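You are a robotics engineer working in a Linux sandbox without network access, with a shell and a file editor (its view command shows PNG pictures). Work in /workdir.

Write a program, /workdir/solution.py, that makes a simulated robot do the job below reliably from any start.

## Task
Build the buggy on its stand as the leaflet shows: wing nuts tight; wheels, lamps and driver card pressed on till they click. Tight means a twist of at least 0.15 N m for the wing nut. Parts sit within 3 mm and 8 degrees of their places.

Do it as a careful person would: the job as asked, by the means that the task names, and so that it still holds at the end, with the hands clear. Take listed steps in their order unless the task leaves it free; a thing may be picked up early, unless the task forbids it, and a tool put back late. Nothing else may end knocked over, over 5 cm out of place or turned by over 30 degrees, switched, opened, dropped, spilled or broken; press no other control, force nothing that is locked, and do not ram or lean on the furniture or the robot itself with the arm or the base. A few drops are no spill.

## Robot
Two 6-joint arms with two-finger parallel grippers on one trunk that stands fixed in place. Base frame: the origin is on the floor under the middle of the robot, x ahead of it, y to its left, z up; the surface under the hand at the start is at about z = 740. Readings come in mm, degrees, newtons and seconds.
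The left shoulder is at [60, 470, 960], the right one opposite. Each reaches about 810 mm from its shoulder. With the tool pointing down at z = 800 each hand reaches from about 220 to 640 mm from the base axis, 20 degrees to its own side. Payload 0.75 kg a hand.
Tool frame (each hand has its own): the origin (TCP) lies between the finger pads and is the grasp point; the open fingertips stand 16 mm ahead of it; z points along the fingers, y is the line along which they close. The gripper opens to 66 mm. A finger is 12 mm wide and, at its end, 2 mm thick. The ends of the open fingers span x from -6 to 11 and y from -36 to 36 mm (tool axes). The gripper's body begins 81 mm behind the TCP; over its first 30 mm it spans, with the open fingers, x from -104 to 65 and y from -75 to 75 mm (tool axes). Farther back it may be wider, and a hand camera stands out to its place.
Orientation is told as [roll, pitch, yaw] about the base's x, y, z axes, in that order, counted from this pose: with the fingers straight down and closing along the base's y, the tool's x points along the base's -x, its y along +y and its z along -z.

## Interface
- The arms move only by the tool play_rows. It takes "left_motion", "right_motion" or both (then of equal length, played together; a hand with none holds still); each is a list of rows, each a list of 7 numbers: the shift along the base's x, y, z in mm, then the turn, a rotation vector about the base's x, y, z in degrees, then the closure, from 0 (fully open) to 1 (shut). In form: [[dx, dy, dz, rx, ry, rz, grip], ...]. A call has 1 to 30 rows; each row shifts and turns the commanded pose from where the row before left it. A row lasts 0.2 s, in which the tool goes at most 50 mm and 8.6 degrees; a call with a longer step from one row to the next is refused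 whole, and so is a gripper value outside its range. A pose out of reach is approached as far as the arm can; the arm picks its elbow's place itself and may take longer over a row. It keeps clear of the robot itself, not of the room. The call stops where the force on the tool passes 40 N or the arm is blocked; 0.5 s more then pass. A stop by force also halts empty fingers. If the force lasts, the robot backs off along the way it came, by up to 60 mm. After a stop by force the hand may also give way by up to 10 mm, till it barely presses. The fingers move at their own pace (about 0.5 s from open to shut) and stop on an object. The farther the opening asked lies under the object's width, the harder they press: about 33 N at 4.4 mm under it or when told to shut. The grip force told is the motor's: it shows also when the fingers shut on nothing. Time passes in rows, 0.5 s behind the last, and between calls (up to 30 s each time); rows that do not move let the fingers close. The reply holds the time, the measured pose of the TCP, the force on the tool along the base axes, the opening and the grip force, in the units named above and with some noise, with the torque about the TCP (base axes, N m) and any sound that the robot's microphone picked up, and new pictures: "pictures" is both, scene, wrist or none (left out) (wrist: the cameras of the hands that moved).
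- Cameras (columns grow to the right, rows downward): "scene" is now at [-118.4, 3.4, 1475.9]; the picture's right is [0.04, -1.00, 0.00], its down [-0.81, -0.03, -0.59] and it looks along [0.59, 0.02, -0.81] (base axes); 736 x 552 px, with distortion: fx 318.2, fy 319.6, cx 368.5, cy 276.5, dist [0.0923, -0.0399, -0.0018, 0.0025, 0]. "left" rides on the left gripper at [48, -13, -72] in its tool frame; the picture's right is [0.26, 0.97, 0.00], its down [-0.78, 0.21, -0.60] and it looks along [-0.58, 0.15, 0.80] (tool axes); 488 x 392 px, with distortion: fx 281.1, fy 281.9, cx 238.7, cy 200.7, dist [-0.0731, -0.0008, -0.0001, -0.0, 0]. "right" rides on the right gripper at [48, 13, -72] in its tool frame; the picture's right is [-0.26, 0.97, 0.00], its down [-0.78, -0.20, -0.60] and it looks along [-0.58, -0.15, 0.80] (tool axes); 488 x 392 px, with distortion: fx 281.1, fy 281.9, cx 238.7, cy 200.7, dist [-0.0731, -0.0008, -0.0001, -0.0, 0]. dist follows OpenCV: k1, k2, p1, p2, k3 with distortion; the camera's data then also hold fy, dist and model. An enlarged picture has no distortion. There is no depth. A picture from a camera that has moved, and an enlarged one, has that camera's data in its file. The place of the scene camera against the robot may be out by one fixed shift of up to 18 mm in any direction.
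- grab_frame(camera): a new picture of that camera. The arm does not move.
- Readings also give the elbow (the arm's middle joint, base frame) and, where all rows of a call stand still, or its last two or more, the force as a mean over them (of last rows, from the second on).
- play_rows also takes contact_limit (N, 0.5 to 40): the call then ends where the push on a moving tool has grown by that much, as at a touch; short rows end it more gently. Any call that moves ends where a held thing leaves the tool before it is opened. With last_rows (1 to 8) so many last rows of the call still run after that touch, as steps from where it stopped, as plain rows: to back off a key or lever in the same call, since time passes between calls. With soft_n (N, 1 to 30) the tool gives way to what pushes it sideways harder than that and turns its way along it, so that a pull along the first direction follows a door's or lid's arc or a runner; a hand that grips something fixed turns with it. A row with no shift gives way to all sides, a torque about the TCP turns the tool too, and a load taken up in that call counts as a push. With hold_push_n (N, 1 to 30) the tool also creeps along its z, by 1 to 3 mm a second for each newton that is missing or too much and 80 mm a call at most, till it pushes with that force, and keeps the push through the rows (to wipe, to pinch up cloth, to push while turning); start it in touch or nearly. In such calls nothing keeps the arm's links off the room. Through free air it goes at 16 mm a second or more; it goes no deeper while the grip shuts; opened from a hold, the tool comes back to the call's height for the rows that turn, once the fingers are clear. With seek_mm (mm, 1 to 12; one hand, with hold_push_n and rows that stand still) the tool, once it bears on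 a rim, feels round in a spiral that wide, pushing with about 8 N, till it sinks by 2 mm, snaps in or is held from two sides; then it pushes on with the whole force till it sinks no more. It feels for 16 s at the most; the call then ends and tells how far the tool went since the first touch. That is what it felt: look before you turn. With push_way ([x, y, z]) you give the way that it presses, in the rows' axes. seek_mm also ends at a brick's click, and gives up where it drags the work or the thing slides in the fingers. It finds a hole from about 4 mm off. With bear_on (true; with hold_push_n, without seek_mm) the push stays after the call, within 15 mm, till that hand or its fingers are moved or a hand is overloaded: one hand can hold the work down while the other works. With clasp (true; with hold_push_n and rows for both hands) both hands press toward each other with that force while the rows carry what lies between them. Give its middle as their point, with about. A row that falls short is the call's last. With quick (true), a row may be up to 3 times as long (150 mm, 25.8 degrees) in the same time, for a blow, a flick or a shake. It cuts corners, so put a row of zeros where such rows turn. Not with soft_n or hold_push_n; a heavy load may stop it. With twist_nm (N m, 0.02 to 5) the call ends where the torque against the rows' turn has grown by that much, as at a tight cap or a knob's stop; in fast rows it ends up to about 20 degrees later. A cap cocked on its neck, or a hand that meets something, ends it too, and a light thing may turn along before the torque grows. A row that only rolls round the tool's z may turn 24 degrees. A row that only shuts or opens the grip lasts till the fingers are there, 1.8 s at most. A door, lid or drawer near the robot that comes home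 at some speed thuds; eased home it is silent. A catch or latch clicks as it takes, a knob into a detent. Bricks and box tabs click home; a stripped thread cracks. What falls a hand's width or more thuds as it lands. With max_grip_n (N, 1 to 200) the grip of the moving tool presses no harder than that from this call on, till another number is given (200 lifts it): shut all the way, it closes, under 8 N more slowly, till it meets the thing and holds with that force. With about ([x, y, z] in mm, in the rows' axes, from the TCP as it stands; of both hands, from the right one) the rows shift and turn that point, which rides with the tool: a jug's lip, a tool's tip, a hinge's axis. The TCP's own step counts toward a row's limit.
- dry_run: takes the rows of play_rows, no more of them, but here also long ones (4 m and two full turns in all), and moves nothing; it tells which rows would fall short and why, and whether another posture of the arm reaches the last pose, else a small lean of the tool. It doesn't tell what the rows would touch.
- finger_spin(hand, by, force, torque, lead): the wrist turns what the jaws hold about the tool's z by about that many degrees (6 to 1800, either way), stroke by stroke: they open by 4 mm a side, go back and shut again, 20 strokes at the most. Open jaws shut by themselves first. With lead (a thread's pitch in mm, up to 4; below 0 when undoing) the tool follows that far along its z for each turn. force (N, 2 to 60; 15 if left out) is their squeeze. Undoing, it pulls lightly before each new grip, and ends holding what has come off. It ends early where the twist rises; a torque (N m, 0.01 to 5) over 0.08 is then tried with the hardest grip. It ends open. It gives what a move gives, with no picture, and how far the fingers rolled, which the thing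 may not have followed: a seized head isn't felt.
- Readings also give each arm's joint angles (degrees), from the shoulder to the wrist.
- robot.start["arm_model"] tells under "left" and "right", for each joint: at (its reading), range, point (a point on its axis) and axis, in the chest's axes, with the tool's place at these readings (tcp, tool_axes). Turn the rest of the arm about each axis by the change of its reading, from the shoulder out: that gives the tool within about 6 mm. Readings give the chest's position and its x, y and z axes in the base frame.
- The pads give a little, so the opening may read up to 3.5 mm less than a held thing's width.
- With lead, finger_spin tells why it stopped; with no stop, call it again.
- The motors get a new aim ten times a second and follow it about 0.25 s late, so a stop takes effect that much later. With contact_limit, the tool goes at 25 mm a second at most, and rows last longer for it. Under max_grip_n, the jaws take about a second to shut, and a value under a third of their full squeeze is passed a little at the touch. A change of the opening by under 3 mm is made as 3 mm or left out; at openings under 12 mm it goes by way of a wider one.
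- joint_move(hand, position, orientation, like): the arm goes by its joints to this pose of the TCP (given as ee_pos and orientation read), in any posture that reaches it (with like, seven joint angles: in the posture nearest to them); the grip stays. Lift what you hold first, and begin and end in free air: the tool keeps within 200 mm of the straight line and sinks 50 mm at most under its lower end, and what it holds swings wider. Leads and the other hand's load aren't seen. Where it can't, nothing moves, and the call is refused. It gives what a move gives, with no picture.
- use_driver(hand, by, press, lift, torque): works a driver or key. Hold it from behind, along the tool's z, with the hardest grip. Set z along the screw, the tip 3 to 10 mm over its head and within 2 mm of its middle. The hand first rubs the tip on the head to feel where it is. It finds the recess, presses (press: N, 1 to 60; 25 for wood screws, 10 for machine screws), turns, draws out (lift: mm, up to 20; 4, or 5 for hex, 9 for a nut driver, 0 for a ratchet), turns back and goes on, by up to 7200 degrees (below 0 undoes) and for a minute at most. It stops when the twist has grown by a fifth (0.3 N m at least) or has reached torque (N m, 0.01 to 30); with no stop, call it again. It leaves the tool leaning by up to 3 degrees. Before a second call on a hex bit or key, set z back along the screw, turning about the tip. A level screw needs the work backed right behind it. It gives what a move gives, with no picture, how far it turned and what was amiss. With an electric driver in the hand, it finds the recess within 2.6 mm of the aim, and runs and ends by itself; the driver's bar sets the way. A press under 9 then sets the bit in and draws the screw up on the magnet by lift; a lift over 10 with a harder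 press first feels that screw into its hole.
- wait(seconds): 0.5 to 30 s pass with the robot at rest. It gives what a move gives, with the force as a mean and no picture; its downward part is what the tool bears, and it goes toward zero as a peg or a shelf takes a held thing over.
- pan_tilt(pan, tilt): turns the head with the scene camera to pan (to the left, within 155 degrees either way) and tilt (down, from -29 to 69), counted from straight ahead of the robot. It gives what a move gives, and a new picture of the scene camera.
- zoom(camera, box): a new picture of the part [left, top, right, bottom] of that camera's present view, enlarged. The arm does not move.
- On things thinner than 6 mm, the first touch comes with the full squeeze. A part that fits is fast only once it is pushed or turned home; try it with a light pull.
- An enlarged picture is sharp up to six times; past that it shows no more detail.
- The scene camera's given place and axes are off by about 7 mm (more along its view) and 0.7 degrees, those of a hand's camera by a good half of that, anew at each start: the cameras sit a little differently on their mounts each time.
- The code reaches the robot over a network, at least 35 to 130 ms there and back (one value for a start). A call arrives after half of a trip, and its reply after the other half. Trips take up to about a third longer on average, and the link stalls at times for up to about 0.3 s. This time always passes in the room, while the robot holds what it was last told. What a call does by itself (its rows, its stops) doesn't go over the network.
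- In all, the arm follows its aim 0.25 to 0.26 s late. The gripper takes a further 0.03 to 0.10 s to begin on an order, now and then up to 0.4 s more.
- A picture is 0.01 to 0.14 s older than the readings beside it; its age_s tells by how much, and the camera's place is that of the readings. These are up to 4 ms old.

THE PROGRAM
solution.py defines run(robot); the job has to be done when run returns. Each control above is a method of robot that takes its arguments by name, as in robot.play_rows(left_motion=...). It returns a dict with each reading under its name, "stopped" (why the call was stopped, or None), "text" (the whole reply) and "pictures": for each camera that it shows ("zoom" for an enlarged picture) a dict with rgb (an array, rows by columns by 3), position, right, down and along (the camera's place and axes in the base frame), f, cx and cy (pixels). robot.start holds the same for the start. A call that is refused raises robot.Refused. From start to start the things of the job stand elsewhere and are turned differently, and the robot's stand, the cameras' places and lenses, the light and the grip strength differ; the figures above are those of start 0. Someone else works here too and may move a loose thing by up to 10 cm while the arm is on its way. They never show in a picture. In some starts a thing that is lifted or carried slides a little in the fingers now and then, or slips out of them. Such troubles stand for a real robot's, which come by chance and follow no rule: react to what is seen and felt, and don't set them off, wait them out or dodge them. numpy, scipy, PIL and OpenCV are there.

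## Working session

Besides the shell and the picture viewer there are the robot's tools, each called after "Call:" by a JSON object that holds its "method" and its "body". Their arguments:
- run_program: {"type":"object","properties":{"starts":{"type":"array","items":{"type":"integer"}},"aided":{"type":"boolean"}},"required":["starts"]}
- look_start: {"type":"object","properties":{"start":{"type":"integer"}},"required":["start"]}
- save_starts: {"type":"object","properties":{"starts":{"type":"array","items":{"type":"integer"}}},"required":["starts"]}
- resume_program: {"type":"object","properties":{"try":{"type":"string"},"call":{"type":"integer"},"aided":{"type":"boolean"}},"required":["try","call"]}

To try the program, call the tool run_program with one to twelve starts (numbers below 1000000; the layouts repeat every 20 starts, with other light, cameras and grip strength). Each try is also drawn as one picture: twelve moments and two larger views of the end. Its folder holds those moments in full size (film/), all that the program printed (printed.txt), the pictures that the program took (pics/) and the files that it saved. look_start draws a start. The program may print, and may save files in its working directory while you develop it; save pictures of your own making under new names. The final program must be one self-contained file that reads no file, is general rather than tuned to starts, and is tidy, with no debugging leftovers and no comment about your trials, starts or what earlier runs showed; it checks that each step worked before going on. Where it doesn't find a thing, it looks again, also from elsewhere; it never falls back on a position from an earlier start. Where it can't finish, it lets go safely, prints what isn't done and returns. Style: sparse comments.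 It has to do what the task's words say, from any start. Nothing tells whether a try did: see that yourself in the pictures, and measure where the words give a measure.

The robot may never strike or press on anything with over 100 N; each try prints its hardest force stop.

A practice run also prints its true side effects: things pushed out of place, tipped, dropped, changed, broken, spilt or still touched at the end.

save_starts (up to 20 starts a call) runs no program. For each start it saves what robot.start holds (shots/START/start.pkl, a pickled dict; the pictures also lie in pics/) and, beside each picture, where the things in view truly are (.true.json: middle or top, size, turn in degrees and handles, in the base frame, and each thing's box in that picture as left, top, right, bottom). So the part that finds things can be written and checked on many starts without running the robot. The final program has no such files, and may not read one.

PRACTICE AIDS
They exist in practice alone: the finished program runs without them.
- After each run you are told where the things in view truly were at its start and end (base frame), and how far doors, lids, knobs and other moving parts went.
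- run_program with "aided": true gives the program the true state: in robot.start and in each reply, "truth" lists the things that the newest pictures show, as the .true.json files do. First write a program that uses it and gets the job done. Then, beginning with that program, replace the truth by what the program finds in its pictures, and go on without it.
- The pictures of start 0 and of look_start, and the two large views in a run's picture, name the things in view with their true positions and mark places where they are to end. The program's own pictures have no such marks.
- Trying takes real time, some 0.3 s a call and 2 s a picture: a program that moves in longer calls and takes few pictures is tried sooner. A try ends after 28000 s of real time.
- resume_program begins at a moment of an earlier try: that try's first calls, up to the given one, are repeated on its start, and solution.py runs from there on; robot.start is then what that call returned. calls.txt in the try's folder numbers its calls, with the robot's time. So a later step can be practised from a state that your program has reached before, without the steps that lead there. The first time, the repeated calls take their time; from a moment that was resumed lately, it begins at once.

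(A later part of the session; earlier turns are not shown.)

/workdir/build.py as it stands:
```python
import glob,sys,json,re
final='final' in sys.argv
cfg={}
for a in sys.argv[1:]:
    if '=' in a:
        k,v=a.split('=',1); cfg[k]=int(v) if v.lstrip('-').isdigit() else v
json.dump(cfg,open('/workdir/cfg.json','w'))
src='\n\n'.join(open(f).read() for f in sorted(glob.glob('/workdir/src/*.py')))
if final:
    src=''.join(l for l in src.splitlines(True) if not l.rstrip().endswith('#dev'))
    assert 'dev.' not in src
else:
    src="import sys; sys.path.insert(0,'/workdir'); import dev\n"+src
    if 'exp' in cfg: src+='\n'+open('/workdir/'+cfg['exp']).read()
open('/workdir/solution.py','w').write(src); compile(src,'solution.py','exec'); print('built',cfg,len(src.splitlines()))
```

View /workdir/tmp/a.png

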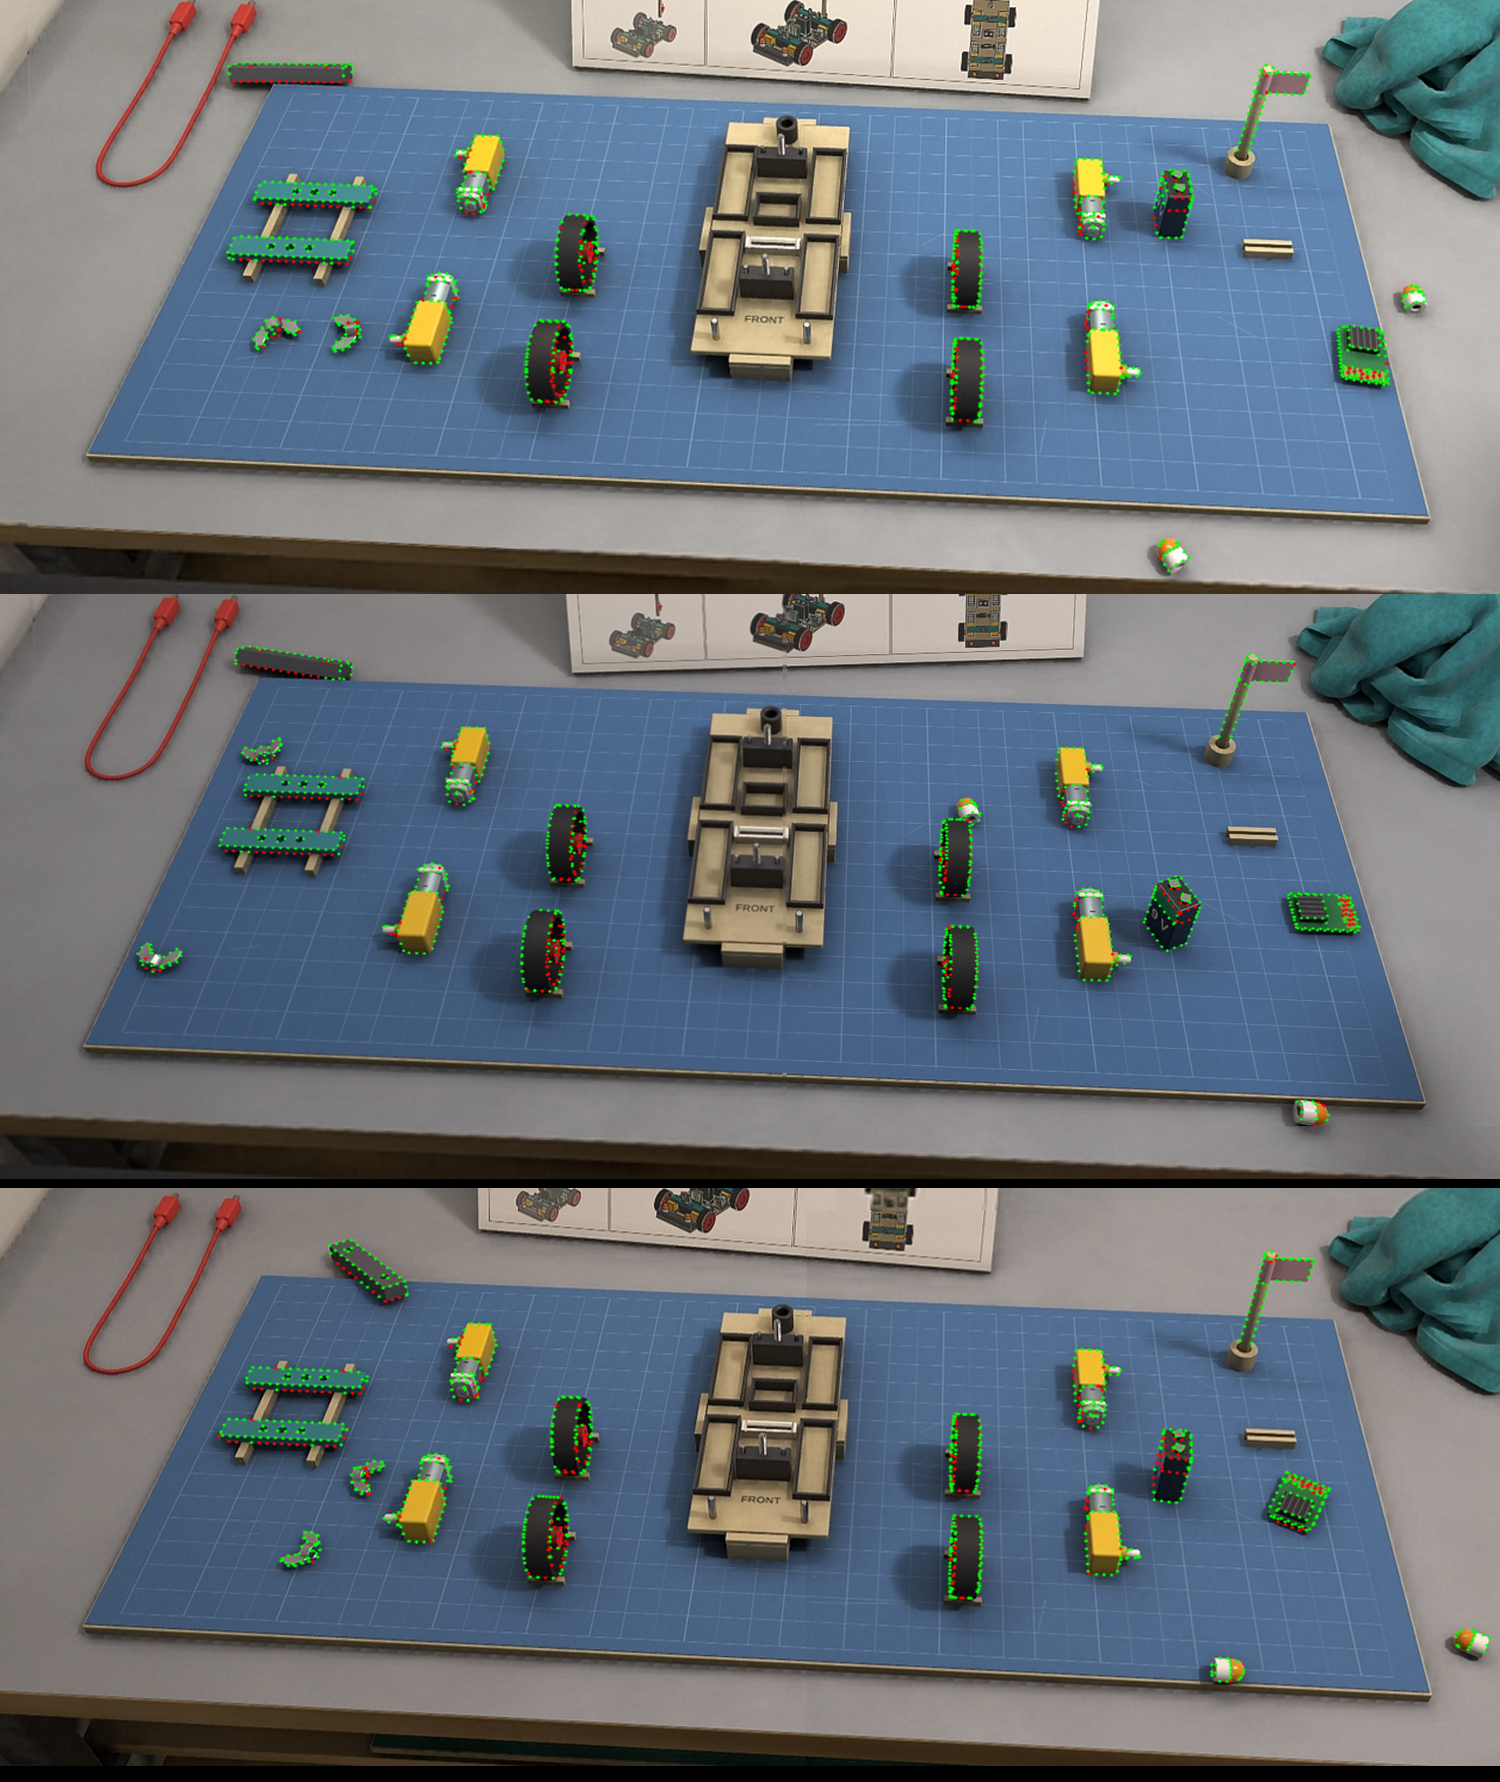

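```bash
cd /workdir && cp -r src tmp/src_035 && python build.py bad=2 cap=3900 tries=4
```

```text
built {'bad': 2, 'cap': 3900, 'tries': 4} 2469
```

Call:
{"method": "run_program", "body": {"starts": [29,34,31,27]}}

```text
start 29: the program ran to its end; ended at 1386 s after 944 calls; force stops 0; side effects: none; picture: runs/035_start29/film.png
truly, at the start (base frame, mm): yellow drive motor middle [405.0, 232.0, 760.0], turned 0.0 degrees; yellow drive motor middle [534.0, 232.0, 760.0], turned -180.0 degrees; yellow drive motor middle [406.0, -232.0, 760.0], turned 0.0 degrees; yellow drive motor middle [535.0, -232.0, 760.0], turned -180.0 degrees; teal clamp bar middle [457.0, 340.0, 760.0], turned -90.0 degrees; teal clamp bar middle [509.0, 340.0, 760.0], turned -90.0 degrees; grey bumper middle [600.0, 404.0, 755.0], turned 14.0 degrees; block battery middle [396.0, -314.0, 773.0], turned -5.0 degrees; flag mast middle [580.0, -353.0, 801.0], turned -90.0 degrees; red wheel middle [363.0, 134.0, 775.0], turned 0.0 degrees; red wheel middle [453.0, 134.0, 775.0], turned -180.0 degrees; red wheel middle [364.0, -134.0, 775.0], turned 0.0 degrees; red wheel middle [454.0, -134.0, 775.0], turned -180.0 degrees; wing nut middle [402.0, 397.0, 755.0], turned -17.0 degrees; amber lamp middle [614.0, -380.0, 756.0], turned -115.0 degrees; wing nut middle [399.0, 350.0, 755.0], turned -139.0 degrees
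truly, at the end (base frame, mm): yellow drive motor middle [434.0, 28.0, 781.0], turned 4.0 degrees; yellow drive motor middle [517.0, 34.0, 781.0], turned -176.0 degrees; yellow drive motor middle [439.0, -50.0, 781.0], turned 4.0 degrees; yellow drive motor middle [522.0, -45.0, 781.0], turned -176.0 degrees; teal clamp bar middle [423.0, -13.0, 795.0], turned -87.0 degrees; teal clamp bar middle [532.0, -4.0, 795.0], turned -87.0 degrees; grey bumper middle [383.0, -15.0, 776.0], turned -86.0 degrees; block battery middle [492.0, -7.0, 794.0], turned -86.0 degrees; flag mast middle [581.0, -1.0, 822.0], turned 5.0 degrees; red wheel middle [412.0, 44.0, 781.0], turned 4.0 degrees; red wheel middle [536.0, 52.0, 781.0], turned -176.0 degrees; red wheel middle [420.0, -68.0, 781.0], turned 4.0 degrees; red wheel middle [543.0, -60.0, 781.0], turned -176.0 degrees; wing nut middle [422.0, -12.0, 806.0], turned -29.0 degrees; amber lamp middle [381.0, 15.0, 791.0], turned 148.0 degrees; wing nut middle [532.0, -4.0, 806.0], turned -92.0 degrees
trouble: the fingers do not get round the rear wing nut
trouble: the rear wing nut is not seen on its stud
given up: [] sim 1386 real 2584

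start 34: the program ran to its end; ended at 906 s after 485 calls; force stops 0; side effects: bg wheel0 on the floor; picture: runs/035_start34/film.png
truly, at the start (base frame, mm): yellow drive motor middle [455.0, 232.0, 760.0], turned 0.0 degrees; yellow drive motor middle [585.0, 232.0, 760.0], turned 180.0 degrees; yellow drive motor middle [455.0, -232.0, 760.0], turned 0.0 degrees; yellow drive motor middle [585.0, -232.0, 760.0], turned -180.0 degrees; teal clamp bar middle [507.0, 340.0, 760.0], turned -90.0 degrees; teal clamp bar middle [559.0, 340.0, 760.0], turned -90.0 degrees; grey bumper middle [347.0, 181.0, 755.0], turned -110.0 degrees; block battery middle [505.0, -316.0, 773.0], turned 141.0 degrees; flag mast middle [630.0, -353.0, 801.0], turned -90.0 degrees; red wheel middle [413.0, 134.0, 775.0], turned 0.0 degrees; red wheel middle [503.0, 134.0, 775.0], turned -180.0 degrees; red wheel middle [413.0, -134.0, 775.0], turned 0.0 degrees; red wheel middle [503.0, -134.0, 775.0], turned 180.0 degrees; wing nut middle [399.0, 366.0, 755.0], turned 56.0 degrees; amber lamp middle [330.0, -37.0, 747.0], turned -134.0 degrees; wing nut middle [435.0, 324.0, 755.0], turned -99.0 degrees
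truly, at the end (base frame, mm): yellow drive motor middle [523.0, -112.0, 785.0], turned 139.0 degrees; yellow drive motor middle [460.0, -58.0, 785.0], turned -41.0 degrees; yellow drive motor middle [575.0, -52.0, 781.0], turned 139.0 degrees; yellow drive motor middle [512.0, 2.0, 781.0], turned -41.0 degrees; teal clamp bar middle [559.0, -90.0, 797.0], turned 50.0 degrees; teal clamp bar middle [476.0, -18.0, 797.0], turned 49.0 degrees; grey bumper middle [238.0, 46.0, 755.0], turned -37.0 degrees; block battery middle [815.0, -225.0, 773.0], turned -164.0 degrees; flag mast middle [906.0, -167.0, 801.0], turned -39.0 degrees; red wheel middle [418.0, -65.0, 9.0], turned 174.0 degrees; red wheel middle [394.0, 43.0, 758.0], turned -16.0 degrees; red wheel middle [624.0, -213.0, 758.0], turned 46.0 degrees; red wheel middle [654.0, -123.0, 775.0], turned -130.0 degrees; wing nut middle [198.0, 106.0, 755.0], turned 103.0 degrees; amber lamp middle [645.0, -261.0, 756.0], turned 80.0 degrees; wing nut middle [476.0, -18.0, 810.0], turned 31.0 degrees
trouble: the rear wing nut is not seen on its stud
trouble: the rear wing nut is not seen on its stud
trouble: the rear wing nut is not seen on its stud
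trouble: the right arm was stopped: stopped in row 4 (right hand): the held thing left the tool; the commanded pose is now the measured one
trouble: the wing nut is not where it was
trouble: there is no way to take the wing nut
trouble: there is no way to take the wing nut
trouble: the wing nut is not where it was
trouble: the stand was not held
trouble: the stand was not held
given up: ['rear wing nut', 'front wing nut'] sim 906 real 1593

start 31: the program ran to its end; ended at 1242 s after 784 calls; force stops 0; side effects: none; picture: runs/035_start31/film.png
truly, at the start (base frame, mm): yellow drive motor middle [405.0, 282.0, 760.0], turned 0.0 degrees; yellow drive motor middle [535.0, 282.0, 760.0], turned -180.0 degrees; yellow drive motor middle [405.0, -182.0, 760.0], turned 0.0 degrees; yellow drive motor middle [535.0, -182.0, 760.0], turned -180.0 degrees; teal clamp bar middle [457.0, 390.0, 760.0], turned -90.0 degrees; teal clamp bar middle [509.0, 390.0, 760.0], turned -90.0 degrees; grey bumper middle [651.0, 445.0, 750.0], turned 81.0 degrees; block battery middle [415.0, -227.0, 773.0], turned -154.0 degrees; flag mast middle [580.0, -303.0, 801.0], turned -90.0 degrees; red wheel middle [363.0, 184.0, 775.0], turned 0.0 degrees; red wheel middle [453.0, 184.0, 775.0], turned -180.0 degrees; red wheel middle [363.0, -84.0, 775.0], turned 0.0 degrees; red wheel middle [453.0, -84.0, 775.0], turned 180.0 degrees; wing nut middle [360.0, 443.0, 755.0], turned 81.0 degrees; amber lamp middle [513.0, -97.0, 756.0], turned -75.0 degrees; wing nut middle [548.0, 436.0, 755.0], turned 117.0 degrees
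truly, at the end (base frame, mm): yellow drive motor middle [460.0, 208.0, 781.0], turned 83.0 degrees; yellow drive motor middle [469.0, 290.0, 781.0], turned -97.0 degrees; yellow drive motor middle [537.0, 198.0, 766.0], turned 83.0 degrees; yellow drive motor middle [547.0, 281.0, 766.0], turned -97.0 degrees; teal clamp bar middle [500.0, 189.0, 787.0], turned -7.0 degrees; teal clamp bar middle [512.0, 298.0, 787.0], turned -5.0 degrees; grey bumper middle [654.0, 444.0, 746.0], turned 86.0 degrees; block battery middle [419.0, -232.0, 773.0], turned -154.0 degrees; flag mast middle [584.0, -308.0, 801.0], turned -90.0 degrees; red wheel middle [558.0, 76.0, 775.0], turned -7.0 degrees; red wheel middle [435.0, 217.0, 762.0], turned -156.0 degrees; red wheel middle [549.0, 136.0, 761.0], turned -104.0 degrees; red wheel middle [458.0, -89.0, 775.0], turned 180.0 degrees; wing nut middle [501.0, 189.0, 798.0], turned -73.0 degrees; amber lamp middle [517.0, -101.0, 756.0], turned -75.0 degrees; wing nut middle [515.0, 298.0, 798.0], turned -19.0 degrees
trouble: the front wing nut is not seen on its stud
trouble: the front wing nut is not in its seat
trouble: the wing nut is not where it was
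trouble: there is no way to take the wing nut
trouble: the rear left wheel is not in its seat
trouble: the wheel is not where it was
trouble: the wheel is not where it was
trouble: the rear left wheel is not in its seat
given up: ['front wing nut', 'rear left wheel'] sim 1242 real 2145

start 27: the program ran to its end; ended at 1451 s after 1053 calls; force stops 0; side effects: none; picture: runs/035_start27/film.png
truly, at the start (base frame, mm): yellow drive motor middle [405.0, 332.0, 760.0], turned 0.0 degrees; yellow drive motor middle [534.0, 332.0, 760.0], turned -180.0 degrees; yellow drive motor middle [406.0, -132.0, 760.0], turned 0.0 degrees; yellow drive motor middle [535.0, -132.0, 760.0], turned -180.0 degrees; teal clamp bar middle [457.0, 440.0, 760.0], turned -90.0 degrees; teal clamp bar middle [509.0, 440.0, 760.0], turned -90.0 degrees; grey bumper middle [645.0, 509.0, 750.0], turned 92.0 degrees; block battery middle [523.0, -182.0, 773.0], turned 2.0 degrees; flag mast middle [580.0, -253.0, 801.0], turned -90.0 degrees; red wheel middle [363.0, 234.0, 775.0], turned 0.0 degrees; red wheel middle [453.0, 234.0, 775.0], turned -180.0 degrees; red wheel middle [363.0, -34.0, 775.0], turned 0.0 degrees; red wheel middle [453.0, -34.0, 775.0], turned -180.0 degrees; wing nut middle [393.0, 382.0, 755.0], turned -163.0 degrees; amber lamp middle [264.0, -158.0, 747.0], turned 119.0 degrees; wing nut middle [391.0, 430.0, 755.0], turned -58.0 degrees
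truly, at the end (base frame, mm): yellow drive motor middle [436.0, 132.0, 781.0], turned 1.0 degrees; yellow drive motor middle [519.0, 133.0, 781.0], turned -179.0 degrees; yellow drive motor middle [436.0, 54.0, 781.0], turned 1.0 degrees; yellow drive motor middle [519.0, 54.0, 781.0], turned -179.0 degrees; teal clamp bar middle [423.0, 92.0, 795.0], turned 89.0 degrees; teal clamp bar middle [533.0, 94.0, 795.0], turned -91.0 degrees; grey bumper middle [384.0, 92.0, 776.0], turned -89.0 degrees; block battery middle [500.0, 87.0, 804.0], turned 92.0 degrees; flag mast middle [581.0, 94.0, 822.0], turned 0.0 degrees; red wheel middle [415.0, 149.0, 781.0], turned 1.0 degrees; red wheel middle [539.0, 150.0, 781.0], turned -179.0 degrees; red wheel middle [416.0, 37.0, 781.0], turned 1.0 degrees; red wheel middle [540.0, 38.0, 781.0], turned -179.0 degrees; wing nut middle [533.0, 94.0, 806.0], turned -81.0 degrees; amber lamp middle [383.0, 122.0, 791.0], turned 74.0 degrees; wing nut middle [423.0, 93.0, 806.0], turned -36.0 degrees
given up: [] sim 1451 real 2541
```

```bash
cd /workdir/runs && for s in 29 34 31 27; do echo == $s; grep -E "DONE|TROUBLE|ENTERED|TIGHT|BUG|GIVEN|SLID|STOP" 035_start$s/log.txt | cut -c1-130 | sed 's/CHECKPOINT //' | head -70; done
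```

```text
== 29
27 56s BOARD SLID [-57.8 5.6 0.1 0.0 0.0 0.0]
32 62s BOARD SLID [0.9 2.1 -0.3 0.0 0.0 1.6]
39 87s DONE near real 172
60 117s ENTERED rear left motor 1
63 119s DONE rear left motor took 32 real 218
83 148s ENTERED rear right motor 0
86 150s DONE rear right motor took 31 real 260
106 177s ENTERED front left motor 0
109 180s DONE front left motor took 30 real 299
134 213s ENTERED front right motor 1
137 216s DONE front right motor took 36 real 351
155 242s ENTERED rear clamp bar 0
158 245s DONE rear clamp bar took 30 real 392
175 268s ENTERED front clamp bar 0
178 270s DONE front clamp bar took 25 real 437
211 312s ENTERED rear wing nut 0
309 470s TROUBLE the fingers do not get round the rear wing nut
315 476s BOARD SLID [8.9 -10.7 0.2 0.0 0.0 1.3]
364 578s TROUBLE the rear wing nut is not seen on its stud
370 586s BOARD SLID [12.9 7.5 0.0 -0.0 -0.0 0.9]
380 612s STOP stopped in row 10 (left hand): the torque grew by the amount asked; the commanded pose is now the measured one
401 634s TIGHT 0.35 -0.24
401 634s DONE rear wing nut took 364 real 1171
436 685s ENTERED front wing nut 1
534 860s STOP stopped in row 7 (left hand): the torque grew by the amount asked; the commanded pose is now the measured one
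553 880s TIGHT 0.41 -0.84
553 880s DONE front wing nut took 246 real 1579
572 901s ENTERED rear left wheel 0
596 925s DONE rear left wheel took 45 real 1691
617 950s ENTERED rear right wheel 0
639 972s DONE rear right wheel took 47 real 1814
658 995s ENTERED front left wheel 0
680 1017s DONE front left wheel took 45 real 1924
701 1042s ENTERED front right wheel 0
728 1068s DONE front right wheel took 52 real 2083
748 1095s ENTERED bumper 0
756 1110s DONE bumper took 41 real 2146
794 1171s ENTERED left lamp 0
801 1177s DONE left lamp took 67 real 2247
838 1237s ENTERED right lamp 0
845 1243s DONE right lamp took 66 real 2345
870 1281s ENTERED driver card 1
876 1287s DONE driver card took 44 real 2419
897 1321s ENTERED battery 0
900 1324s DONE battery took 37 real 2476
919 1346s ENTERED flag mast 0
922 1348s DONE flag mast took 25 real 2523
937 1376s BOARD SLID [24.8 -10.0 -0.0 0.0 0.0 0.0]
942 1383s BOARD SLID [2.0 -4.2 0.3 0.0 -0.0 -1.0]
== 34
77 226s BOARD SLID [-115.8 3.5 0.5 0.0 0.0 0.0]
82 232s BOARD SLID [1.0 5.3 -0.6 0.0 0.1 2.8]
89 256s DONE near real 461
110 286s ENTERED rear left motor 1
113 289s DONE rear left motor took 33 real 510
134 318s ENTERED rear right motor 0
137 321s DONE rear right motor took 32 real 558
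160 352s ENTERED front left motor 1
163 354s DONE front left motor took 33 real 611
185 386s ENTERED front right motor 1
188 389s DONE front right motor took 34 real 666
216 427s ENTERED rear clamp bar 4
219 430s DONE rear clamp bar took 41 real 747
240 456s ENTERED front clamp bar 1
243 460s DONE front clamp bar took 30 real 820
281 510s ENTERED rear wing nut 1
290 525s STOP stopped in row 7 (left hand): the torque grew by the amount asked; the commanded pose is now the measured one
294 530s STOP stopped in row 7 (left hand): the arm was blocked (hand on something outside); the commanded pose is now the measure
297 532s TROUBLE the rear wing nut is not seen on its stud
303 540s BOARD SLID [-6.8 -52.8 -0.2 -0.1 0.0 31.1]
329 584s TROUBLE the rear wing nut is not seen on its stud
335 592s BOARD SLID [1.1 -8.4 -0.1 -0.1 0.0 -0.2]
380 676s TROUBLE the rear wing nut is not seen on its stud
382 680s STOP stopped in row 4 (right hand): the held thing left the tool; the commanded pose is now the measured one
384 682s TROUBLE the right arm was stopped: stopped in row 4 (right hand): the held thing left the tool; the commanded pose is now
384 682s GIVEN UP rear wing nut
384 682s DONE rear wing nut took 222 real 1228
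388 689s TROUBLE the wing nut is not where it was
393 697s BOARD SLID [150.7 13.0 -1.6 -0.0 -0.2 17.3]
409 758s TROUBLE there is no way to take the wing nut
428 807s TROUBLE there is no way to take the wing nut
446 851s TROUBLE the wing nut is not where it was
446 851s GIVEN UP front wing nut
447 853s DONE front wing nut took 171 real 1496
461 869s TROUBLE the stand was not held
467 876s BOARD SLID [7.1 6.7 0.0 0.0 0.0 -0.4]
480 900s STOP stopped in row 7 (right hand): the held thing left the tool; the commanded pose is now the measured one
485 906s TROUBLE the stand was not held
== 31
15 38s DONE near real 79
41 68s ENTERED rear left motor 1
44 70s DONE rear left motor took 32 real 131
65 100s ENTERED rear right motor 0
68 103s DONE rear right motor took 33 real 181
87 133s ENTERED front left motor 0
90 136s DONE front left motor took 33 real 224
109 167s ENTERED front right motor 0
112 170s DONE front right motor took 34 real 273
132 199s ENTERED rear clamp bar 0
135 202s DONE rear clamp bar took 32 real 315
160 232s ENTERED front clamp bar 2
163 235s DONE front clamp bar took 33 real 366
204 299s ENTERED rear wing nut 1
213 314s STOP stopped in row 7 (left hand): the torque grew by the amount asked; the commanded pose is now the measured one
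272 388s STOP stopped in row 7 (left hand): the torque grew by the amount asked; the commanded pose is now the measured one
319 446s STOP stopped in row 7 (left hand): the torque grew by the amount asked; the commanded pose is now the measured one
373 518s STOP stopped in row 8 (left hand): the torque grew by the amount asked; the commanded pose is now the measured one
401 549s STOP stopped in row 12 (left hand): the torque grew by the amount asked; the commanded pose is now the measured one
443 604s STOP stopped in row 14 (left hand): the torque grew by the amount asked; the commanded pose is now the measured one
488 650s TIGHT 0.44 0.45
488 650s DONE rear wing nut took 416 real 1143
528 720s ENTERED front wing nut 0
631 889s TROUBLE the front wing nut is not seen on its stud
637 896s BOARD SLID [3.2 -5.0 0.2 0.0 0.0 0.1]
643 918s TROUBLE the front wing nut is not in its seat
658 980s TROUBLE the wing nut is not where it was
674 1038s TROUBLE there is no way to take the wing nut
674 1038s GIVEN UP front wing nut
675 1042s DONE front wing nut took 392 real 1816
694 1064s ENTERED rear left wheel 0
715 1097s TROUBLE the rear left wheel is not in its seat
724 1120s TROUBLE the wheel is not where it was
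733 1142s TROUBLE the wheel is not where it was
761 1201s ENTERED rear left wheel 0
782 1234s TROUBLE the rear left wheel is not in its seat
782 1234s GIVEN UP rear left wheel
782 1234s DONE rear left wheel took 192 real 2139
== 27
45 88s BOARD SLID [-63.5 3.9 -0.0 0.0 0.0 0.0]
50 94s BOARD SLID [0.3 2.8 -0.4 -0.0 0.1 1.6]
57 119s DONE near real 211
81 146s ENTERED rear left motor 1
84 148s DONE rear left motor took 30 real 257
125 207s ENTERED rear right motor 1
128 210s DONE rear right motor took 62 real 340
146 231s ENTERED front left motor 0
149 235s DONE front left motor took 25 real 377
181 268s ENTERED front right motor 2
184 272s DONE front right motor took 37 real 448
207 301s ENTERED rear clamp bar 1
210 304s DONE rear clamp bar took 32 real 503
234 335s ENTERED front clamp bar 1
237 338s DONE front clamp bar took 34 real 563
255 360s ENTERED rear wing nut 0
355 534s STOP stopped in row 17 (left hand): the torque grew by the amount asked; the commanded pose is now the measured one
374 554s TIGHT 0.33 -0.47
374 554s DONE rear wing nut took 216 real 983
408 596s ENTERED front wing nut 0
492 752s STOP stopped in row 23 (left hand): the torque grew by the amount asked; the commanded pose is now the measured one
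533 794s TIGHT 0.39 -0.80
533 794s DONE front wing nut took 240 real 1396
555 812s ENTERED rear left wheel 0
580 836s DONE rear left wheel took 42 real 1494
613 869s ENTERED rear right wheel 3
635 890s DONE rear right wheel took 54 real 1591
654 912s ENTERED front left wheel 0
678 934s DONE front left wheel took 44 real 1664
698 955s ENTERED front right wheel 0
719 975s DONE front right wheel took 41 real 1745
744 1013s ENTERED bumper 0
749 1018s DONE bumper took 43 real 1800
821 1147s ENTERED left lamp 1
828 1153s DONE left lamp took 135 real 2043
869 1222s ENTERED right lamp 0
878 1230s DONE right lamp took 77 real 2174
911 1279s ENTERED driver card 0
917 1285s DONE driver card took 55 real 2250
967 1344s ENTERED battery 4
970 1347s DONE battery took 62 real 2361
1027 1413s ENTERED flag mast 9
1030 1416s DONE flag mast took 69 real 2479
1046 1442s BOARD SLID [53.4 -12.6 0.1 0.0 0.0 0.0]
```

```bash
cd /workdir/runs && awk '$1>=278 && $1<=300' 035_start34/log.txt | grep -vE " (key|chassis) " | cut -c1-190; echo; awk '$1>=211 && $1<=402' 035_start29/log.txt | grep -E "rolled|nut |swing|TROUBLE|STOP" | cut -c1-170
```

```text
278 509s    stroke aside [-0.2 0.5 0.0] h [-3.3] turn [0.0 0.1 0.2] F [-8.0 4.4 4.0]
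279 509s look left [0.2 -0.1 0.0 -0.0 -0.0 0.0] [0.4 0.3 0.3 0.1 0.1 0.1] 0.48 216.96 0
279 509s load [0.1 -0.0 -0.1 0.1 -0.4 0.2] 0.81 122.02 0.44
279 509s    seen aside [-0.0 0.5 0.0] h [-3.1] turn [0.4 -0.2 0.0] F [-8.0 4.4 4.0]
281 510s look left [-0.1 0.2 -0.0 0.0 0.0 0.0] [0.3 0.3 0.3 0.1 0.1 0.1] 0.47 220.91 0
281 510s load [-0.1 -0.0 0.0 0.1 -1.4 0.2] 0.80 124.44 0.54
281 510s    seen aside [-0.0 0.5 0.0] h [-5.9] turn [1.6 -0.2 0.0] F [-9.2 6.4 5.6]
281 510s ENTERED rear wing nut 1
281 510s CHECKPOINT entered real 922
283 513s CHECKPOINT in rear wing nut real 926
284 513s look left [-0.1 0.2 -0.0 0.1 0.0 -0.1] [0.4 0.4 0.3 0.1 0.1 0.1] 0.47 283.54 0
284 513s PLACED rear wing nut [0.2 0.8 5.6 0.7 -0.3 0.4] out [5.6] 0.71 96.03
286 518s look left [0.1 -0.1 -0.5 0.0 -0.2 0.1] [0.6 0.6 0.6 0.2 0.2 0.2] 0.65 373.82 0
286 518s nut [55.1 0.0 33.0] turned -2.65 tilt 1.26 0.77 1
288 521s centred [-0.0 -0.4 -0.7 -0.2 0.3 -0.0]
290 525s STOP stopped in row 7 (left hand): the torque grew by the amount asked; the commanded pose is now the measured one
292 527s rolled -48.56 67.98 off [-4.0 -0.4 -5.7] w 18.10 twist 0.07
294 530s STOP stopped in row 7 (left hand): the arm was blocked (hand on something outside); the commanded pose is now the measured one
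297 532s look left [-0.3 0.4 0.2 -0.1 -0.0 -0.1] [0.6 0.6 0.6 0.2 0.2 0.2] 0.07 288.48 9
297 532s nut [54.8 3.2 34.8] turned -20.18 tilt 1.43 0.36 6
297 532s TROUBLE the rear wing nut is not seen on its stud

211 312s ENTERED rear wing nut 0
213 314s CHECKPOINT in rear wing nut real 514
214 314s PLACED rear wing nut [0.2 0.5 5.0 0.7 -0.1 0.1] out [5.0] 0.74 97.68
216 319s nut [54.9 -0.3 33.1] turned -1.25 tilt 0.87 0.79 1
219 326s rolled -47.55 158.98 off [0.3 1.7 -2.3] w 16.10 twist 0.03
222 330s nut [55.4 -0.3 32.5] turned -20.68 tilt 1.80 0.77 1
228 336s rolled -41.47 159.66 off [-1.2 -0.5 6.6] w 16.10 twist 0.13
231 340s nut [54.9 0.0 32.4] turned 3.06 tilt 0.95 0.76 1
235 346s rolled -61.14 159.52 off [-1.0 -0.9 -2.9] w 15.60 twist 0.06
238 350s nut [54.7 -0.1 32.5] turned 41.19 tilt 0.46 0.82 2
241 358s rolled -100.59 160.16 off [-15.6 -7.9 -3.9] w 16.10 twist 0.24
244 362s nut [55.4 -0.2 31.2] turned 74.40 tilt 0.81 0.81 4
248 368s rolled -135.79 159.64 off [0.7 -1.0 4.8] w 16.10 twist 0.10
251 372s nut [54.7 -0.1 31.7] turned 0.05 tilt 0.48 0.78 1
254 378s rolled -60.52 160.89 off [-11.8 -8.3 -6.4] w 16.10 twist 0.18
257 382s nut [55.2 -0.4 31.3] turned -39.60 tilt 1.54 0.71 3
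262 391s rolled -21.24 159.28 off [-0.4 0.3 7.2] w 16.10 twist 0.07
265 395s nut [54.9 -0.3 30.9] turned 5.01 tilt 0.38 0.79 1
269 400s rolled -64.24 160.58 off [-15.1 -6.2 -5.7] w 15.90 twist 0.16
272 404s nut [54.6 -0.1 31.0] turned 41.21 tilt 0.38 0.84 2
279 413s rolled -100.11 159.33 off [-0.5 0.4 2.4] w 15.90 twist 0.09
282 417s nut [54.8 -0.0 30.3] turned -2.43 tilt 1.60 0.72 1
285 428s rolled -57.61 159.41 off [-1.7 0.3 -2.5] w 16.10 twist 0.11
288 432s nut [55.1 -0.1 29.5] turned -3.38 tilt 1.05 0.72 1
291 444s rolled -56.57 159.74 off [-1.7 -1.3 4.4] w 15.60 twist 0.08
294 448s nut [54.9 -0.3 29.4] turned -19.59 tilt 1.92 0.79 1
299 459s rolled -40.68 160.76 off [-13.2 -7.0 -4.5] w 15.90 twist 0.19
302 462s nut [55.2 -0.1 28.7] turned 48.81 tilt 0.97 0.75 2
309 470s TROUBLE the fingers do not get round the rear wing nut
315 476s CHECKPOINT in rear wing nut real 899
316 476s PLACED rear wing nut [0.0 0.0 0.0 0.0 0.0 0.0] out [0.0] 0.00 0
318 489s PLACED rear wing nut [-0.0 -0.6 -1.2 0.2 -1.3 1.2] out [-1.2] 0.85 57.45
321 498s nut [55.4 0.1 28.0] turned 1.03 tilt 1.24 0.78 1
326 511s rolled -17.31 159.31 off [1.2 3.2 9.2] w 15.90 twist 0.12
329 515s nut [55.2 -0.4 29.3] turned -14.86 tilt 0.52 0.67 1
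336 526s rolled -45.77 159.20 off [-3.1 -1.5 2.1] w 16.10 twist 0.13
339 530s nut [55.1 -0.8 29.3] turned 0.92 tilt 0.47 0.70 1
343 541s rolled -62.88 159.86 off [0.7 -1.2 3.9] w 16.10 twist 0.17
346 545s nut [55.1 -0.9 29.2] turned -13.97 tilt 0.72 0.73 1
353 559s rolled -45.40 159.84 off [-0.1 -0.9 6.3] w 15.60 twist 0.11
356 562s nut [55.4 -0.5 28.6] turned -40.68 tilt 1.71 0.71 3
361 575s rolled -19.74 158.69 off [-2.9 4.0 -2.2] w 15.40 twist 0.16
364 578s nut [55.4 0.9 28.0] turned -14.31 tilt 1.05 0.33 6
364 578s TROUBLE the rear wing nut is not seen on its stud
370 586s CHECKPOINT in rear wing nut real 1094
371 586s PLACED rear wing nut [-0.0 -0.0 0.0 0.0 0.0 0.0] out [0.0] 0.00 0
373 598s PLACED rear wing nut [-0.9 0.2 -0.8 -0.4 0.1 -2.2] out [-0.8] 0.54 55.81
375 603s nut [56.0 -0.4 28.7] turned 47.23 tilt 1.46 0.59 6
380 612s STOP stopped in row 10 (left hand): the torque grew by the amount asked; the commanded pose is now the measured one
382 613s rolled -22.21 62.13 off [-2.7 -3.3 -2.5] w 16.30 twist -0.12
385 617s nut [55.8 -0.1 29.4] turned 7.83 tilt 1.85 0.76 1
391 625s swing -16.67 twist -0.06 idle 0.13 off [0.8 0.4 -3.4 -0.1 0.1 0.3] F [13.7 -17.1 -2.6] w 16.30
392 626s swing -8.33 twist 0.11 idle 0.13 off [-0.3 -0.5 -4.0 -0.3 0.1 0.2] F [6.4 -8.1 1.2] w 16.30
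393 627s swing 0.00 twist 0.22 idle 0.13 off [-0.7 -0.6 -3.0 -0.2 0.6 0.8] F [-16.2 15.1 2.6] w 15.40
394 628s swing 8.33 twist 0.24 idle 0.13 off [-1.2 -0.7 -3.1 -0.1 0.3 0.7] F [-16.7 15.1 2.9] w 15.40
395 629s swing 16.67 twist 0.30 idle 0.13 off [-0.9 -0.3 -3.6 0.2 0.6 0.9] F [-16.9 15.8 3.8] w 15.40
396 630s swing 25.00 twist 0.35 idle 0.13 off [-1.1 -0.2 -4.1 0.1 0.6 0.8] F [-17.2 15.3 2.9] w 15.40
401 634s nut [55.1 -0.3 28.8] turned 3.18 tilt 1.57 0.77 1
401 634s CHECKPOINT DONE rear wing nut took 364 real 1171
401 634s leg wing nut left 10.20 False lean 1.94 open 44.00 [0.0 0.0 1.0]
```

```bash
cd /workdir && cat show.py crop.py; ls runs/035_start34/dbg | sed -n '60,110p' | tr '\n' ' '
```

```text
# show.py RUNDIR first last [tagfilter] [cols] [width] [raw]
from lib import *
d=glob.glob('/workdir/runs/'+sys.argv[1]+'*')[0]; a,b=int(sys.argv[2]),int(sys.argv[3]); tag=sys.argv[4] if len(sys.argv)>4 else ''
fs=[f for f in sorted(glob.glob(d+'/dbg/*.pkl')) if a<=int(os.path.basename(f)[:4])<=b and any(t in os.path.basename(f) for t in tag.split(','))]
w=int(sys.argv[6]) if len(sys.argv)>6 else 488; ims=[]
for f in fs:
    v,m,o=loadsnap(f); ims.append(overlay(v,m if 'raw' not in sys.argv else m[:1],o,scale=w/v.w,count=700) if 'raw' not in sys.argv else cv2.resize(v.rgb[...,::-1],None,fx=w/v.w,fy=w/v.w,interpolation=cv2.INTER_CUBIC))
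montage(ims,int(sys.argv[5]) if len(sys.argv)>5 else 4,'/workdir/tmp/a.png',labels=[os.path.basename(f)[:-4] for f in fs]); print(len(ims))
# crop.py RUN first last tags half(px) zoom cols : crops round the first mover, raw | overlay
from lib import *
d=glob.glob('/workdir/runs/'+sys.argv[1]+'*')[0]; a,b=int(sys.argv[2]),int(sys.argv[3]); tag=sys.argv[4]; h=int(sys.argv[5]); k=float(sys.argv[6])
fs=[f for f in sorted(glob.glob(d+'/dbg/*.pkl')) if a<=int(os.path.basename(f)[:4])<=b and any(t in os.path.basename(f) for t in tag.split(','))]
ims=[];L=[]
for f in fs:
    v,m,o=loadsnap(f); c=v.project(apply(m[0][1],m[0][0].centre))[0]*k
    for im in ([cv2.resize(v.rgb[...,::-1],None,fx=k,fy=k,interpolation=cv2.INTER_CUBIC)] if 'one' not in sys.argv else [])+([overlay(v,m,o,scale=k,count=1500)] if 'raw' not in sys.argv else []):
        ims.append(cv2.getRectSubPix(im,(int(2*h*k),)*2,tuple(map(float,c)))); L.append(os.path.basename(f)[:-4])
montage(ims,int(sys.argv[7]),'/workdir/tmp/a.png',labels=L); print(len(ims),v.w,v.f)
0232_ins.pkl 0238_ins.pkl 0240_ins.pkl 0243_placed.pkl 0245_part.pkl 0247_part.pkl 0252_held.pkl 0258_part.pkl 0260_part.pkl 0262_part.pkl 0268_held.pkl 0271_ins.pkl 0273_ins.pkl 0279_ins.pkl 0281_ins.pkl 0284_placed.pkl 0286_nut.pkl 0297_nut.pkl 0303_survey.pkl 0304_placed.pkl 0306_placed.pkl 0308_nut.pkl 0319_nut.pkl 0329_nut.pkl 0335_survey.pkl 0336_placed.pkl 0338_placed.pkl 0342_nut.pkl 0353_nut.pkl 0364_nut.pkl 0374_nut.pkl 0380_nut.pkl 0386_part.pkl 0388_part.pkl 0393_survey.pkl 0395_part.pkl 0397_part.pkl 0399_part.pkl 0401_part.pkl 0403_part.pkl 0406_part.pkl 0409_part.pkl 0416_survey.pkl 0418_part.pkl 0420_part.pkl 0422_part.pkl 0424_part.pkl 0426_part.pkl 0428_part.pkl 0434_survey.pkl 0436_part.pkl 
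```

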